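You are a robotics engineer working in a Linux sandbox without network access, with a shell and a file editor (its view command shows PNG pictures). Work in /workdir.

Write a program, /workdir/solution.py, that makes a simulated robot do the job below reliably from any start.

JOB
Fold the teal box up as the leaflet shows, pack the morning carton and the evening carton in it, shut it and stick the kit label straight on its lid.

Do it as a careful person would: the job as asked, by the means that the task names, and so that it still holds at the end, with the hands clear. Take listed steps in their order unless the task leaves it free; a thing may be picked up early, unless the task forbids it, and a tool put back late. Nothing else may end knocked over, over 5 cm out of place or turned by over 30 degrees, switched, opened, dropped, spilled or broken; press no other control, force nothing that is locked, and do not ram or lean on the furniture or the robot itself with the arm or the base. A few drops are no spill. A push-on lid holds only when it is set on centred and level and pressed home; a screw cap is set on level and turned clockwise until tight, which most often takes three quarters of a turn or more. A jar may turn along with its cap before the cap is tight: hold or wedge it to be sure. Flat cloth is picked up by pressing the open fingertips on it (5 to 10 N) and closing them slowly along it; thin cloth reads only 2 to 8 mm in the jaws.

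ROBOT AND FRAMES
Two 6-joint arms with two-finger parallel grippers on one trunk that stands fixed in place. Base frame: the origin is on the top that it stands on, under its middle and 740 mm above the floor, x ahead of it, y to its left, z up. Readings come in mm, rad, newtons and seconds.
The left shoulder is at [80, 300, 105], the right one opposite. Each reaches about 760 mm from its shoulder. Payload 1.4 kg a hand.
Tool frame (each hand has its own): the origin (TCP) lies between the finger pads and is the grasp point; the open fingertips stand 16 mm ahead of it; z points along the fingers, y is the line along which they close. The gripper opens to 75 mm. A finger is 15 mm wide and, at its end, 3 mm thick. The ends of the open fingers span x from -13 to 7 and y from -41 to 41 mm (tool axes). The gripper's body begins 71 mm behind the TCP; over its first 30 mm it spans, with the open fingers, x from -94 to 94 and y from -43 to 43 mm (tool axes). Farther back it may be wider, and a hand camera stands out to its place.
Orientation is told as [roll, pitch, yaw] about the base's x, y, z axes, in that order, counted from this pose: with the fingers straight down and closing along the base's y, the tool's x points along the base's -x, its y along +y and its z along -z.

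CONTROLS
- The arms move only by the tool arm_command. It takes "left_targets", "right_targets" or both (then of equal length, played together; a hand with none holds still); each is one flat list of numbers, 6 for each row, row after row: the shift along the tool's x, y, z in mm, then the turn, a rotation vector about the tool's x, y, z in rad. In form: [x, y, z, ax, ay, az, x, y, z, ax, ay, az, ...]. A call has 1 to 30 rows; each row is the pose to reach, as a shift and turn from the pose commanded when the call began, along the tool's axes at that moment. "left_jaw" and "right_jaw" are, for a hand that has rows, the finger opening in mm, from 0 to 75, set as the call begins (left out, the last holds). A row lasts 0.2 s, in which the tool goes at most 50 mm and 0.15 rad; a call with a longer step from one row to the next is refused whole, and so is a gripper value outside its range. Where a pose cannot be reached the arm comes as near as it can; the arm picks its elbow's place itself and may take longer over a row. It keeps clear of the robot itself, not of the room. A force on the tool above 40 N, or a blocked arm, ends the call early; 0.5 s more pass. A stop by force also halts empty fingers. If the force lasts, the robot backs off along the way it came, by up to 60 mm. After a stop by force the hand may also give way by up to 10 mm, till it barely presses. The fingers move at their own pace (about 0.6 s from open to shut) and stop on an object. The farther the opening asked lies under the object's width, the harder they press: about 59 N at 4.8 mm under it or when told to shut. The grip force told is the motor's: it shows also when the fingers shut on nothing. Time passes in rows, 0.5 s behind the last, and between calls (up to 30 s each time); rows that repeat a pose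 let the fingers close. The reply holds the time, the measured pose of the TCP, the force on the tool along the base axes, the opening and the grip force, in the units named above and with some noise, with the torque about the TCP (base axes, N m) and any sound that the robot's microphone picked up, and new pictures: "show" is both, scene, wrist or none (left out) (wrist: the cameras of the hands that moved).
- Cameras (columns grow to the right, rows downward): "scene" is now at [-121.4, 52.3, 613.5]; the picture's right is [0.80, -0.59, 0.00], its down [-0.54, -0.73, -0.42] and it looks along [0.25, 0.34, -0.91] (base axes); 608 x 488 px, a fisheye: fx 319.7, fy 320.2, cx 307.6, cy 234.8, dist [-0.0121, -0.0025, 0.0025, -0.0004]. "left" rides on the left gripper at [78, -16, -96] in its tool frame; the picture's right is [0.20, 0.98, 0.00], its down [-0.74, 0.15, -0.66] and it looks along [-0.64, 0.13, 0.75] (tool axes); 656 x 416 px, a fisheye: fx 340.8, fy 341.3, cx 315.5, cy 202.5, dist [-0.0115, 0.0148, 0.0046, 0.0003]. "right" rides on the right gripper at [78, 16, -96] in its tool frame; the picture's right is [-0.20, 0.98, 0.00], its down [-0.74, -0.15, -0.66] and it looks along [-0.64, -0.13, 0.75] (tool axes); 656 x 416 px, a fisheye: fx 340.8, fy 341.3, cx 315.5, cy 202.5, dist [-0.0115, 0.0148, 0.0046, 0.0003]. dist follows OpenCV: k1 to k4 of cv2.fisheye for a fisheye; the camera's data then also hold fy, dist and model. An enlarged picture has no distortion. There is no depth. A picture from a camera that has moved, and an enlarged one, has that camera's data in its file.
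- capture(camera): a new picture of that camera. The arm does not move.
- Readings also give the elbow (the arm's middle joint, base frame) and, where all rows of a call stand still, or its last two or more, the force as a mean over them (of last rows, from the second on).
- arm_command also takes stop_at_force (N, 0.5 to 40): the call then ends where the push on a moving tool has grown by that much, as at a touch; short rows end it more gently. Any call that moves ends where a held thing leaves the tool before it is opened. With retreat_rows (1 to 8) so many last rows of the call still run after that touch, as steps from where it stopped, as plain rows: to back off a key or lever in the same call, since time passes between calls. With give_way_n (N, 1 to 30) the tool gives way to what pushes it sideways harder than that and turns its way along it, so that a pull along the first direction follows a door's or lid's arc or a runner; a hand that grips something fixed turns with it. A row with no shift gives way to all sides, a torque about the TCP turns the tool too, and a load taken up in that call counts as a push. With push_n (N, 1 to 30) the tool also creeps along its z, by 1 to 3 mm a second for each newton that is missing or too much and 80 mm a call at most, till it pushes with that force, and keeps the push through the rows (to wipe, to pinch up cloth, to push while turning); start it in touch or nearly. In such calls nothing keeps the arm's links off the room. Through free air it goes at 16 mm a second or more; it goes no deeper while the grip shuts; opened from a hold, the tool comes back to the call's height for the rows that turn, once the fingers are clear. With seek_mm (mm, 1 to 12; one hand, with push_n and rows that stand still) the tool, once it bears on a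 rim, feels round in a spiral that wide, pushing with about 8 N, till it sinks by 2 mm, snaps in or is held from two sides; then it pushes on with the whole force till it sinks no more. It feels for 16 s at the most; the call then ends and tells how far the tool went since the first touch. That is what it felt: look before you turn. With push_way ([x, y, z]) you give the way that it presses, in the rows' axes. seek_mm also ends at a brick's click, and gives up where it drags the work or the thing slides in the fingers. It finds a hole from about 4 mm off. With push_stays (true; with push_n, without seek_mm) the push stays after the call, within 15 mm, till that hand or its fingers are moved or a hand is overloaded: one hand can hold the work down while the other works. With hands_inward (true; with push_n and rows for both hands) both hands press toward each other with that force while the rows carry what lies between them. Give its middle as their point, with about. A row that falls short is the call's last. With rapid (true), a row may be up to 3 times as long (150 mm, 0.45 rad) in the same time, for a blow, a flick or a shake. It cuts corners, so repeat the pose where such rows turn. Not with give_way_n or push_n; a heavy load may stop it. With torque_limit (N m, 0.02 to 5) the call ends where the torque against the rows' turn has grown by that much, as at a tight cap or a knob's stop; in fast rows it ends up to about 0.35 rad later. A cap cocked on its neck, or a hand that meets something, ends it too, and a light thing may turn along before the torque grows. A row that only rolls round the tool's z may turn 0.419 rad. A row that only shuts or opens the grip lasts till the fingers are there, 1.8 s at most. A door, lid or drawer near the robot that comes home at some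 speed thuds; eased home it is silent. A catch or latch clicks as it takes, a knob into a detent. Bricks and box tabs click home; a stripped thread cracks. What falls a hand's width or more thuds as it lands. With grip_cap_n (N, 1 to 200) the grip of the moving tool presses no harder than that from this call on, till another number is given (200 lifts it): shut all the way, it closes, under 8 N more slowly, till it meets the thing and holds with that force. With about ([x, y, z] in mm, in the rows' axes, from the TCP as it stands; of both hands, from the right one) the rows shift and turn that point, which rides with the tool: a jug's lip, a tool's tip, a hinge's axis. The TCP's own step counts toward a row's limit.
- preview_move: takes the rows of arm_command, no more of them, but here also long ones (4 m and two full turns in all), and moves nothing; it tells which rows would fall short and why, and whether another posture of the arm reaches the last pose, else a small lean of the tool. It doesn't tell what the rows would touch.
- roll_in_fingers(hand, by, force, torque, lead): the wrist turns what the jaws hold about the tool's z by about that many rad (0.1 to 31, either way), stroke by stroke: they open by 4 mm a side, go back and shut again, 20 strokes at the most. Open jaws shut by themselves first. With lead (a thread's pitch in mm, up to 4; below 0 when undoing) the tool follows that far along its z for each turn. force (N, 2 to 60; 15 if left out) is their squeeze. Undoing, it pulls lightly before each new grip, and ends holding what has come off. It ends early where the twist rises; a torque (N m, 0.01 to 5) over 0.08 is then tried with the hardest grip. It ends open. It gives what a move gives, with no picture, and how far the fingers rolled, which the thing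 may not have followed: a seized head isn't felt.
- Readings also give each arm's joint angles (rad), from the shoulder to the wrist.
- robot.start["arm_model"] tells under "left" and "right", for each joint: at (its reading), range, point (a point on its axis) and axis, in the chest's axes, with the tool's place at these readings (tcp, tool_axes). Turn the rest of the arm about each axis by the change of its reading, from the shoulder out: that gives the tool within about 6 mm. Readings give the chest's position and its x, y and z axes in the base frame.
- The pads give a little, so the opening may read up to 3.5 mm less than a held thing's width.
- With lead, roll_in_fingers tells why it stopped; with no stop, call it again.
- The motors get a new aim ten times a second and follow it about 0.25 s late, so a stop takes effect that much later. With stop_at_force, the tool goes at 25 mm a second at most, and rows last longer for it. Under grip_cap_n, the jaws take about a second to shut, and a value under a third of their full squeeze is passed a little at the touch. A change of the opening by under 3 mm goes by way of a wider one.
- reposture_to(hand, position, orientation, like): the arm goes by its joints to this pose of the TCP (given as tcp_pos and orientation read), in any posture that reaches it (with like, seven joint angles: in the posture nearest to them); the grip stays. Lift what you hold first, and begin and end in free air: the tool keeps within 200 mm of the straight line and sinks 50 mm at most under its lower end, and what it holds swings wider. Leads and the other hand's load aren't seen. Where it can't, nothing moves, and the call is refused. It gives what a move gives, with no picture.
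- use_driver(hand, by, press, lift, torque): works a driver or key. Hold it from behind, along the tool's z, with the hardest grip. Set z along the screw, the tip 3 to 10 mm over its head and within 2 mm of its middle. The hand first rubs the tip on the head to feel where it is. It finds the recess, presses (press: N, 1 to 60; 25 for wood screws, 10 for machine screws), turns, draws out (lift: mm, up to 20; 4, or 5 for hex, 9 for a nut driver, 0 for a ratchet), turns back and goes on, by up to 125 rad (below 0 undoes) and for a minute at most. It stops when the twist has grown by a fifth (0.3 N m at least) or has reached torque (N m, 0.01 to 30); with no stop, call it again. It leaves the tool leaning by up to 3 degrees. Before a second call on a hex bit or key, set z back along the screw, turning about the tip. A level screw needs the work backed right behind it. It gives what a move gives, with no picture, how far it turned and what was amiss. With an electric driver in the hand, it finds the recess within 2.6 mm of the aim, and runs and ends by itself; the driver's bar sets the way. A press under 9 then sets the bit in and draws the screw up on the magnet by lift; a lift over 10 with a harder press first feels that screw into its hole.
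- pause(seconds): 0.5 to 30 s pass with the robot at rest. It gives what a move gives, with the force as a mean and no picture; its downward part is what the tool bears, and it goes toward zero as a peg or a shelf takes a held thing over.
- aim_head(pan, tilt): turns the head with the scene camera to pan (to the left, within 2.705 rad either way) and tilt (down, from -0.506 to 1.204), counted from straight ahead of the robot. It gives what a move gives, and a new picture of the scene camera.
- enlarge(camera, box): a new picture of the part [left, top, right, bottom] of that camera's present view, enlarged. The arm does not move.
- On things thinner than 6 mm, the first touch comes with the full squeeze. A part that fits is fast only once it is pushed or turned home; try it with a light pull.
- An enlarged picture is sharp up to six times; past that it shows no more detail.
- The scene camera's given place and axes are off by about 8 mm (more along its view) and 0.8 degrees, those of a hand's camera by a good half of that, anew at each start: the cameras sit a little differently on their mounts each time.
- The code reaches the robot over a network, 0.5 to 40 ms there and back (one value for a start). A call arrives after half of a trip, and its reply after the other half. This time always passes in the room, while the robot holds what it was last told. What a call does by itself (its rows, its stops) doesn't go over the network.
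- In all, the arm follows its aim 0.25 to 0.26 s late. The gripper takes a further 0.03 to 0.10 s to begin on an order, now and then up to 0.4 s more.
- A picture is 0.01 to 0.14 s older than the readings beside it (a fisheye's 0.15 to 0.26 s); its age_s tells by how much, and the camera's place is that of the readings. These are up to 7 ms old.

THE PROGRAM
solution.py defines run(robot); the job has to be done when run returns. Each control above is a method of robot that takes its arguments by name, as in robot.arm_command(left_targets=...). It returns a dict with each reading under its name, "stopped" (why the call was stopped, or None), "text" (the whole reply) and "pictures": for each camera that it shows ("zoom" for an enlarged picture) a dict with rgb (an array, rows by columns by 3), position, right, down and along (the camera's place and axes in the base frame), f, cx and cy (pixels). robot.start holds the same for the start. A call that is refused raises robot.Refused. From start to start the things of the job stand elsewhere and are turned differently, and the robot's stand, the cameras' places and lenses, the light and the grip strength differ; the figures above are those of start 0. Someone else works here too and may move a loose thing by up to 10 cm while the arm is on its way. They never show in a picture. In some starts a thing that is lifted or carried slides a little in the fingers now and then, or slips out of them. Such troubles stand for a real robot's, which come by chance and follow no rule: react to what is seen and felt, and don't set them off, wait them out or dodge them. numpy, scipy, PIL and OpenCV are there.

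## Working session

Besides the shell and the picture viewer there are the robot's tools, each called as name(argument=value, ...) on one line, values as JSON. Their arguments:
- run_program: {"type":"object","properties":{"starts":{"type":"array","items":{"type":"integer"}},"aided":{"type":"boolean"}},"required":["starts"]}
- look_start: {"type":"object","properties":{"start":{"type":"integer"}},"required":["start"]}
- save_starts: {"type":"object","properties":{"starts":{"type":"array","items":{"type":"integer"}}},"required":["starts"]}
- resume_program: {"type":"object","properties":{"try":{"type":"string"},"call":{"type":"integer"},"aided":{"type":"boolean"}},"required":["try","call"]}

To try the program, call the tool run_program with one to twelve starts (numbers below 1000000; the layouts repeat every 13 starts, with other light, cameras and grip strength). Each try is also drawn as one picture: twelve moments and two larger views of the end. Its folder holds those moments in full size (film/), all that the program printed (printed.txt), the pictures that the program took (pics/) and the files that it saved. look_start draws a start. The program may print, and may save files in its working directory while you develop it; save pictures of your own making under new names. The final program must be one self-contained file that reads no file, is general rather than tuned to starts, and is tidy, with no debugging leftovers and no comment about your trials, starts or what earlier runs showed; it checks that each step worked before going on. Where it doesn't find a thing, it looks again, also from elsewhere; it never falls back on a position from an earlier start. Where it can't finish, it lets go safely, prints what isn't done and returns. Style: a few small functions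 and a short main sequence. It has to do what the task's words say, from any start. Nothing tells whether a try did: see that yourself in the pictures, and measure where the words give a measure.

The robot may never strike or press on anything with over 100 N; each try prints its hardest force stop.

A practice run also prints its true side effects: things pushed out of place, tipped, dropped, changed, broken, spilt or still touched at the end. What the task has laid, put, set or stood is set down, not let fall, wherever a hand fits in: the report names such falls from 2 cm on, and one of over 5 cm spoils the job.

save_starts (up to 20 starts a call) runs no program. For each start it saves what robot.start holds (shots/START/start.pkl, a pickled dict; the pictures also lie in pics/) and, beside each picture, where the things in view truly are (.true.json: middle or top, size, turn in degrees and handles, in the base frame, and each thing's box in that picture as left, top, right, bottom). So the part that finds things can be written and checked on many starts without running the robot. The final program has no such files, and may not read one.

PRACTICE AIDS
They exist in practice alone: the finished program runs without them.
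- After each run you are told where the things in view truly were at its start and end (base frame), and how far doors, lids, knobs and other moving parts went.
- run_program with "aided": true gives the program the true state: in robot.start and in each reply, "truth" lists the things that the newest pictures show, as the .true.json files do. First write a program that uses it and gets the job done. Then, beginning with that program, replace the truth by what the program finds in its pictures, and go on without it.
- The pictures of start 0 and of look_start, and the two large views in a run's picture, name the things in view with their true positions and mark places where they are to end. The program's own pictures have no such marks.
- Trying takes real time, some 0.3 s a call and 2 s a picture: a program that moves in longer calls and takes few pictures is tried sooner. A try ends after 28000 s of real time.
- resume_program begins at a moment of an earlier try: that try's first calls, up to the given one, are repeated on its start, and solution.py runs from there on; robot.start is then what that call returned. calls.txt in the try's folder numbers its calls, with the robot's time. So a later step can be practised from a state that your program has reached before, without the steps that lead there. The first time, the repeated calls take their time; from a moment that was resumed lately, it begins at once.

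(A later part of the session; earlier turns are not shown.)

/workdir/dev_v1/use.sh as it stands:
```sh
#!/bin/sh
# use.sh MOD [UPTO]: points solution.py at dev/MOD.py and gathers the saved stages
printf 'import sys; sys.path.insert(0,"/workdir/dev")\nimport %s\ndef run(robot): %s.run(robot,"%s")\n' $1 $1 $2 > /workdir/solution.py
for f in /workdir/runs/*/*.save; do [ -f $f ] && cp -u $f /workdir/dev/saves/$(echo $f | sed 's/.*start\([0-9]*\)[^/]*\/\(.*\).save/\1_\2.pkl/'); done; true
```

```bash
cd /workdir/dev; wc -l kin.py box.py see.py cal.py rig.py find.py plan.py lay.py fold.py side.py pack.py lid.py label.py main.py lab.py
```

```text
  202 kin.py
   75 box.py
  219 see.py
   65 cal.py
  254 rig.py
  107 find.py
  105 plan.py
  122 lay.py
  186 fold.py
  117 side.py
   62 pack.py
   80 lid.py
  106 label.py
  184 main.py
   91 lab.py
 1975 total
```

```bash
cd /workdir/dev; cat side.py main.py lab.py use.sh
```

```text
from fold import *

# ---- The double side walls ----


def side_panels(hand):
    return [f"{hand} {panel}" for panel in ("outer", "top", "inner")]


def behind_side(arm, angle, force=0, shifted=0):
    where = (88.2, -26, 1.5) + 104 * ray(X, Z, angle) + shifted
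    return arm.at(where, (np.interp(angle, [20, 90], [42, 10]), angle / 3.5, (angle - 96) / 4), TIP, force * ray(X, Z, angle + 90))


def raise_side(arm):
    """The other hand lifts the box, so that this one gets under the flat side wall and can bend it up."""
    holder, held = arm.other, on_side if arm.rig.folds.get(arm.other.hand + " inner") else on_front
    take_hold(holder, held)
    arm.travel(behind_side(arm, 10, shifted=38 * X + 50 * Z), jaw=1)
    holder.move(held(holder), held(holder, 72), held(holder, 72, lifted=55), step=12)
    arm.move(behind_side(arm, 10, shifted=38 * X), behind_side(arm, 10), step=14)
    arm.rig.play({arm: arm.way([behind_side(arm, 20, 0.7)], 9), holder: holder.way([held(holder, 72), held(holder, 72, 6)], 9)})
    arm.rig.note("down", arm, holder)  # dev
    arm.move(*[behind_side(arm, angle, 0.9) for angle in range(30, 91, 10)])
    holder.move(held(holder, force=8), rest=15)
    arm.rig.note("up", arm)  # dev
    arm.rig.folds[arm.hand + " outer"] = 48
    arm.leave(*[behind_side(arm, angle) for angle in range(80, 35, -10)], behind_side(arm, 40, shifted=30 * X + 30 * Z))


def wedge_ears(arm):
    """Drags the back wall upright by its ear and bears on both ears with the fingers' flat, which keeps both walls up."""
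    def at(angle, push=(0, 0, 0), shifted=0):
        return arm.at((86, 35, 1.5) + 57 * ray(Y, Z, angle) + shifted, (62, 30, 0), (-9.4, -6.5, -11.3), push)

    folds, start = arm.rig.folds, arm.rig.folds["back"] + 32
    arm.travel(at(start, shifted=30 * Z), jaw=1)
    arm.move(at(start, shifted=6 * Z), at(start), at(start, -4 * Z), step=6)
    arm.move(*[at(angle, (0, 0.015 * (angle - 90), -5)) for angle in np.linspace(start, 126, 8)], rest=1)
    arm.move(at(128, (0, -1, -6)), at(128, -14 * Z), rest=1)
    arm.rig.note("wedged", arm)  # dev
    arm.will_leave((at(128, shifted=8 * Z), 1), (at(128, shifted=(45, -15, 25)), 1))
    arm.other.will_leave((on_front(arm.other), 0), (on_front(arm.other, above=50), 30))
    folds.update(back=85, front=88)


def astride(arm, depth, lean, jaw, push=(-1.5, 0, 0), angle=90):
    """The outer fingertip against the outer wall, so far below its top."""
    where = (89.7, -8, 1.5) + (59 - depth) * ray(X, Z, angle)
    return arm.at(where, (lean, 28, 0), (0.5, -jaw / 2, 16), push)


def roll_over(arm):
    """Pushes the outer wall upright and the inner one over its top, and ends with the fingers astride them."""
    def rolling(angle, jaw=0):
        way = ray(X, Z, angle + 90)
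        return arm.at((88, -8, 60.6) + 46 * ray(X, Z, angle) - 4 * way, (12, 28, 0), (0.5, jaw / 2, 16), 1.4 * way - 0.3 * X)

    outer, top, inner = (arm.rig.folds.get(name, 0) for name in side_panels(arm.hand))
    if top + inner < 45:
        arm.travel(behind_side(arm, 30, shifted=35 * X + 30 * Z), jaw=1)
        arm.move(*[behind_side(arm, angle, 0.7) for angle in np.linspace(30, 90, 8)])
        arm.move(*[rolling(angle) for angle in range(95, 150, 6)])
        arm.move(rolling(155, 20), rolling(160, 45), *[rolling(angle, 60) for angle in range(165, 190, 4)], jaw=60)
    elif outer < 75:
        arm.travel(astride(arm, -45, 45, OPEN, 0 * X, 32), jaw=OPEN)
        arm.move(*[astride(arm, 13, np.interp(angle, [45, 90], [45, 12]), OPEN, -0.5 * X, angle) for angle in range(30, 91, 10)])
    else:
        arm.travel(astride(arm, -30, 12, 30, 0 * X), jaw=60)
        arm.move(astride(arm, 13, 12, 30, 0 * X), step=12)
    arm.move(astride(arm, 13, 12, 46), astride(arm, 15, 12, 46), astride(arm, 18, 12, 46), jaw=46, rest=2)
    arm.rig.call("pause", seconds=9)
    arm.rig.note("rolled", arm)  # dev


def seat_tab(arm):
    """Squeezes the two walls lightly and strokes down them, which sinks the tab into its slot, then presses it home."""
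    def stroke(depth, force=0):
        return arm.at((85, -28 + 0.53 * max(depth, 38), 60.6 - depth), (0, 28, 0), TIP, (0, 0.3 * force, -force))

    def on_top(height, force=0):
        return arm.at((80.5, -5, height), (66, 25, 0), (-4, -4.3, 2), (0.1 * force, 0, -force))

    rig = arm.rig
    rig.clicked = False
    rig.folds.update(dict.fromkeys(side_panels(arm.hand), 90))
    arm.will_leave((stroke(-22), 30))
    arm.move(astride(arm, 26, 4, 46), astride(arm, 38, -3, 46, (-1, 0, -4)), step=8)
    for _ in range(3):
        arm.move(astride(arm, 38, -3, 36, (-0.5, 0, -2)), jaw=36)
        arm.move(*[astride(arm, 38, -2, jaw, -2 * Z) for jaw in (28, 20, 12)], *[stroke(38, force) for force in (2, 3, 5)],
                 *[stroke(depth, 7) for depth in range(41, 53, 2)], stroke(51, 4), jaw=8.9, cap=25)
        rig.note("stroked", arm)  # dev
        if rig.clicked:
            break
    rig.check(rig.clicked, f"the {arm.hand} tab did not click into its slot")
    arm.travel(on_top(85), jaw=1)
    arm.move(on_top(70), on_top(63, 2), on_top(62, 14), step=5, rest=4)
    rig.note("pressed", arm)  # dev
    arm.leave(on_top(63), on_top(85))


def close_first_side(arm):
    """The hands change over twice, since the front and the back wall have to be held up until the side is clamped."""
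    take_hold(arm, on_front)
    wedge_ears(arm.other)
    arm.park()
    locate(arm.rig)
    roll_over(arm)
    seat_tab(arm)
    grip_side(arm)


def close_second_side(arm):
    take_hold(arm.other, on_side)
    roll_over(arm)
    seat_tab(arm)
from label import *

# ---- The job ----

# A picture that shows something unforeseen may also leave the reckoning without an answer.
MISHAPS = (Trouble, ValueError, IndexError, cv2.error)


def list_holds(rig):
    """The ways to hold the box, as arm and grip, each with a function that tells how good places of the box are for it."""
    return {(arm, grip): judge(rig, hand, lambda stand_in: take_hold(stand_in, grip)) for hand, arm in rig.arms.items()
            for grip in [on_front] + [on_side] * int(rig.folds.get(hand + " outer", 0) > 80)}


def slide(arm, grip, goal):
    take_hold(arm, grip)
    arm.move(grip(arm, lifted=2))
    arm.rig.box = goal
    arm.move(grip(arm, lifted=2), grip(arm, force=8), step=12)
    arm.rig.note(f"slid {place_of(goal) * [1, 1, 57.3]}", arm)  # dev
    locate(arm.rig)


def move_box(rig, holds, goal, worker):
    """Slides the box to a goal, by preference not with the working hand; if need be the grip is changed on the way."""
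    def liking(first, last):
        room = min(holds[first](rig.box), holds[last](goal), 6)
        return room + 3 * (first == last) + (first[0].grip is first[1]) + (last[0].hand != worker) + (last[1] is on_side) / 2

    first, last = max(itertools.product(holds, holds), key=lambda pair: liking(*pair))
    if first != last:
        slide(*first, best_place(rig, all_of(holds[first], holds[last]), goal)[1])
    slide(*last, goal)


def perform(rig, step, hands, panels):
    """Takes a step with the hand that has most room for it, if need be with the box at a better place."""
    merits = {hand: judge(rig, hand, step) for hand in hands}
    score, hand = best((merit(rig.box), hand) for hand, merit in merits.items())
    rig.note(f">> {step.__name__} {hand} {score:.0f}")  # dev
    if score < 8 and rig.folds.get("front"):
        holds = list_holds(rig)
        better, goal, other = best((*best_place(rig, all_of(merit, any_of(*holds.values())), rig.box), hand) for hand, merit in merits.items())
        rig.note(f"better {other} {better:.0f} {place_of(goal) * [1, 1, 57.3]}")  # dev
        if better > score + 3:
            hand = other
            move_box(rig, holds, goal, hand)
    rig.mishaps.append(((step, hand), rig.box))
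    step(rig.arms[hand])
    rig.mishaps.pop()
    for arm in (rig.arms[hand], rig.arms[hand].other):
        if not arm.grip:
            arm.park()
    locate(rig, panels)
    rig.save(rig.stage)  # dev


def fold(rig, panel, least, step):
    """Folds a panel unless it stands at an angle already, and once more if it springs back too far."""
    for slack in (0, 4):
        if rig.folds.get(panel, 0) < least - slack:
            perform(rig, step, [hand for hand in SIDE if hand in panel] or SIDE, [panel])
    rig.check(rig.folds[panel] > least - 12, f"the {panel} panel springs back")


def get_bearings(rig):
    survey(rig)
    calibrate(rig)
    survey(rig)
    locate(rig)


def fold_walls(rig):
    if not rig.folds.get("back"):
        lay_out(rig, all_of(*(any_of(*(judge(rig, hand, step, 35) for hand in SIDE)) for step in (lift_lid, bend_back, bend_front, grip_front))))
        rig.save(rig.stage)  # dev
    fold(rig, "back", 13, lift_lid)
    fold(rig, "back", 35, bend_back)
    fold(rig, "front", 35, bend_front)
    fold(rig, "back", 68, raise_back)


def first_hand(rig):
    """The hand on whose side the box had better be closed first."""
    def worst(hand, other):
        return min(best_place(rig, judge(rig, *task), rig.box)[0]
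                   for task in ((hand, raise_side), (hand, close_first_side), (other, close_second_side)))

    return max(itertools.permutations(SIDE), key=lambda hands: worst(*hands))


def ears(hand):
    return [hand + " front ear", hand + " back ear"]


def fold_ears(rig, hand):
    for ear, step in zip(ears(hand), (fold_front_ear, fold_back_ear)):
        fold(rig, ear, 78, step)


def fold_side(rig, hand, close):
    if rig.folds.get(hand + " outer", 0) < 30:
        fold_ears(rig, hand)
        fold(rig, hand + " outer", 36, raise_side)
    perform(rig, close, [hand], [hand + " outer"])
    rig.check(rig.folds[hand + " outer"] > 75, f"the {hand} side springs open")


def pack_carton(rig, name, height):
    rig.park()
    if name in rig.things or not is_packed(rig, name, height):
        pack(rig, name, height)
        rig.park()
        rig.check(is_packed(rig, name, height), f"the {name} carton is not in the box")


def shut_box(rig):
    if rig.folds.get("lid", 0) < 40:
        for hand in SIDE:
            fold(rig, hand + " wing", 86, fold_wing)
        fold(rig, "tuck", 45, fold_tuck)
    perform(rig, shut_lid, SIDE, ["lid"])
    rig.check(rig.folds["back"] + rig.folds["lid"] > 172, "the lid springs open")


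def stick_label(rig):
    arm, spot, camera = take_label(rig)
    locate(rig)
    target = lay_label(arm, spot, camera)
    smooth_label(arm)
    rig.park()
    find_label(rig, target)


def let_go(rig):
    """Gets both hands clear, whatever has just stopped them."""
    for _ in range(4):
        try:
            for arm in rig.arms.values():
                arm.load = 0
            return rig.park()
        except Trouble:
            rig.note(f"while letting go: {__import__('sys').exc_info()[1]}")  # dev
            continue


def persist(rig, stage, *arguments, panels=(), tries=4):
    """Does a stage of the job; after a mishap it lets go, looks at the box and at these panels and takes the stage up again."""
    if rig.skip(stage, arguments): return  # dev
    for tried in range(tries):
        try:
            if tried and rig.borders is not None:
                locate(rig, panels)
            return stage(rig, *arguments)
        except MISHAPS:
            rig.failed()  # dev
            let_go(rig)
            if tried == tries - 1:
                raise


def fold_up(rig):
    persist(rig, get_bearings)
    persist(rig, fold_walls, panels=["base", "back", "front"], tries=8)
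    first, second = first_hand(rig)
    first, second = rig.__dict__.setdefault("order", (first, second))  # dev
    persist(rig, fold_ears, second, panels=ears(second))
    for hand, close in ((first, close_first_side), (second, close_second_side)):
        persist(rig, fold_side, hand, close, panels=side_panels(hand) + ears(hand), tries=6)


def run(robot):
    rig, undone = Rig(robot), ["folding the box up", "packing the cartons", "shutting the box", "sticking the label on"]
    try:
        fold_up(rig)
        del undone[0]
        persist(rig, pack_carton, "morning", CARD)
        persist(rig, pack_carton, "evening", CARD + TOPS["morning"])
        del undone[0]
        persist(rig, shut_box, panels=["lid", "tuck", "left wing", "right wing"])
        del undone[0]
        persist(rig, stick_label)
    except MISHAPS as mishap:
        print(f"Stopped: {mishap}. Not done: {', '.join(undone)}.")
"""development helpers"""
import pickle, os, re, glob, time, json, numpy as np
import whole
from whole import *
from rig0 import Rec
np.set_printoptions(precision=1,suppress=True,linewidth=200)
LONG={'front wall':'front','back wall':'back','tuck flap':'tuck','outer wall':'outer','wall top':'top','inner wall':'inner','lid wing':'wing'}
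def pname(n):
    n=n.replace('teal box ','')
    for a,b in LONG.items(): n=n.replace(a,b)
    return n
def short(n): return n if n in ('lid','tuck') else n[0].upper() if ' ' not in n else n[0]+''.join(w[0] for w in n.split()[1:]).upper()
def angles(r): return {pname(t['name']):t['now'] for t in r.get('truth',[]) if 'now' in t and t['name'].startswith('teal')}
def thing(r,name='teal box'): return ([t for t in r.get('truth',[]) if t['name']==name]+[None])[0]
def tplace(t): return place(*t['centre'][:2],np.radians(t['yaw']))
def fl(F): return ' '.join(f'{short(k)}{v:.0f}' for k,v in sorted(F.items()) if abs(v)>1.5 and not(abs(v-89.5)<2.2 and k[-3:] in('ear','ter','ner','top')))
def tline(r):
    b=thing(r)
    return (f"box{[int(v) for v in b['centre']]}{b['yaw']:.0f}/{b['tilt']} ".replace(', ',',') if b else '')+fl(angles(r))
def fmt(v): return '('+' '.join(f'{x:.1f}' for x in v)+')'
NO=lambda:int(re.search(r'start(\d+)',os.getcwd()).group(1))
def truths(no):
    T={t['name']:t for t in json.load(open(f'/workdir/shots/{no%13}/pics/000_scene.true.json'))['things']}
    lab=tplace(T['kit label']) if 'kit label' in T else place(185,-477,-np.pi/2)
    return tplace(T['teal box']),{'label':lab@shift(z=75),**{n:tplace(T[n+' carton'])@shift(z=17) for n in ('morning','evening')}}
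class Stop(Exception): pass
class Lab(Rig):
    fake=False;upto='';troubles=0;most=2;limit=9e9
    def __init__(s,robot):
        super().__init__(robot if s.fake else Rec(robot)); s.out=open('out.txt','w');s.stage=0;s.true={};s.gauge=SAME;s.t0=time.time();Lab.one=s
        if s.fake: robot.rig=s
        if robot.start['clock']>0.5:
            d=pickle.load(open(min(glob.glob(f'/workdir/dev/saves/{NO()}_*.pkl'),key=lambda f:abs(float(f.split('_')[-1][:-4])-robot.start['clock'])),'rb'));s.robot.n=d.pop('n')
            for h,a in d.pop('arms').items(): s.arms[h].__dict__.update(a);s.arms[h].hear(robot.start)
            s.__dict__.update(d);s.skipping=True;s.troubles=0
    def skip(s,stage,args):
        name=stage.__name__+''.join('_'+a for a in args if isinstance(a,str))
        if getattr(s,'skipping',0) and name!=s.stage: return True
        s.skipping=False;s.stage=name;s.save(name)
        if NO()==5 and name=='fold_walls' and not s.fake: guard(s)
        if s.upto and name.startswith(s.upto): raise Stop
    def failed(s):
        import traceback,sys;e=sys.exc_info()[1];print('TROUBLE',str(e)[:230],[t.name for t in traceback.extract_tb(e.__traceback__)[2:] if t.name not in('perform','fold','check','play','take_up')],file=s.out,flush=True);s.note('then',*s.arms.values());s.troubles+=1
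        if s.fake: print('TROUBLE',e)
        if s.troubles>s.most:
            if not s.fake: s.robot.capture(camera='scene');look_at(s,s.rims()[:,:3])
            raise Stop
    def note(rig,tag,*arms,point=TIP,box=False):
        o=''
        if rig.fake: rig.robot.report(tag)
        for a in arms:
            I=inverse(rig.box);w=a.where(point)
            o+=f'{a.hand[0]}:{fmt(w)} e{fmt(w-a.where(point,a.goal))} F{fmt(a.mirror*(I[:3,:3]@a.felt))} w{a.width:.1f} '
        if box:
            B,F,q,P=rig.fitted;T=rig.robot.angles;o+=f'q{q:.2f} B{fmt(place_of(B)*[1,1,57.3])} '
            if rig.robot.box: o+=f'err{fmt(place_of(inverse(rig.gauge@tplace(rig.robot.box))@B)*[1,1,57.3])} '
            o+=' '.join(f'{short(k)}{F[k]:.0f}'+(f'/{T[k]:.0f}' if k in T else '') for k in P)
        print(f'[{rig.robot.n}]',tag,o,tline(rig.state) if arms else '',*rig.robot.__dict__.pop('heard',[]),file=rig.out,flush=True)
    def save(s,name):
        if s.fake or s.robot.n in (0,getattr(s,'saved',0)) and name==getattr(s,'savedname',name): return
        if s.gauge is SAME and s.robot.box and s.borders is not None: s.gauge=s.box@inverse(tplace(s.robot.box));print('gauge',fmt(place_of(s.gauge)*[1,1,57.3]),file=s.out)
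        s.call('pause',seconds=.5);s.saved,s.savedname=s.robot.n,name
        d={k:v for k,v in s.__dict__.items() if k not in ('robot','state','arms','out','t0')};d['n']=s.robot.n
        d['scene']=View(s.scene.lens,s.scene_error)
        d['arms']={h:{k:v for k,v in a.__dict__.items() if k!='rig'} for h,a in s.arms.items()}
        pickle.dump(d,open(f'{s.state["clock"]:.1f}.save','wb'));print(f'=== call {s.robot.n} t={s.state["clock"]:.0f} real={time.time()-s.t0:.0f} {name}',file=s.out,flush=True)
        if time.time()-s.t0>s.limit: raise Stop
def run(robot,upto='',most=2,limit=9e9):
    whole.Rig=Lab;Lab.upto,Lab.most,Lab.limit=upto,most,limit
    try: whole.run(robot);print('END',file=Lab.one.out,flush=True)
    except Stop: pass
    except Exception:
        import traceback;traceback.print_exc(file=Lab.one.out);Lab.one.out.flush()
        if Lab.fake: raise
def zoom(arm,point,half=45):
    v=View(pickle.load(open(f'/workdir/shots/{NO()%13}/start.pkl','rb'))['pictures'][arm.hand]);u=v.pixels(arm.mirror[[1,0,2]]*point,mount(arm.hand)@from_row(arm.errors[16:]))
    arm.rig.robot.enlarge(camera=arm.hand,box=np.r_[u-half,u+half].astype(int).tolist())
def trial(f):
    def run(robot,*a):
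        rig=Lab(robot)
        try: f(rig)
        except Exception:
            import traceback;traceback.print_exc(file=rig.out);rig.out.flush()
    return run
def guard(rig):
    for h,q0,V in (('right',[1.3,.49,1.5,.69,1.59,-.55],[{},{5:0.6},{2:1.3,3:.9},{1:.1,2:1.9,3:.9}]),('left',[1.1,-.12,2.26,1.37,1.36,-1.06],[{},{5:-1.7},{5:0},{5:1.06},{4:1.6},{3:1.2}])):
        a=rig.arms[h]
        for v in V:
            q=np.array([v.get(i,x) for i,x in enumerate(q0)]);Q=np.r_[np.linspace(a.q,q,8),[q+[.04*k,0,0,0,0,0] for k in range(1,14)]]
            t=rig.robot.preview_move(**{h+'_targets':to_row(inverse(a.sent)@forward(h,Q)).ravel().tolist()})['text'];m=re.search(r'\(row (\d+): ([^;]*)',t)
            print('G',h,v,m and (round(Q[int(m[1])-1,0],2),m[2]),file=rig.out,flush=True)
#!/bin/sh
# use.sh UPTO MOST_TROUBLES REAL_LIMIT: builds, points solution.py at the lab and gathers the saved stages
cd /workdir/dev; python3 build.py
printf 'import sys; sys.path.insert(0,"/workdir/dev")\nimport %s as m\ndef run(robot): m.run(robot,"%s",%s,%s)\n' ${MOD:-lab} "$1" ${2:-2} ${3:-9e9} > /workdir/solution.py
for f in /workdir/runs/0[6-9]*/*.save /workdir/runs/[1-9]*/*.save; do [ -f $f ] && cp -u $f /workdir/dev/saves/$(echo $f | sed 's/.*start\([0-9]*\)[^/]*\/\(.*\).save/\1_\2.pkl/'); done; true
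```

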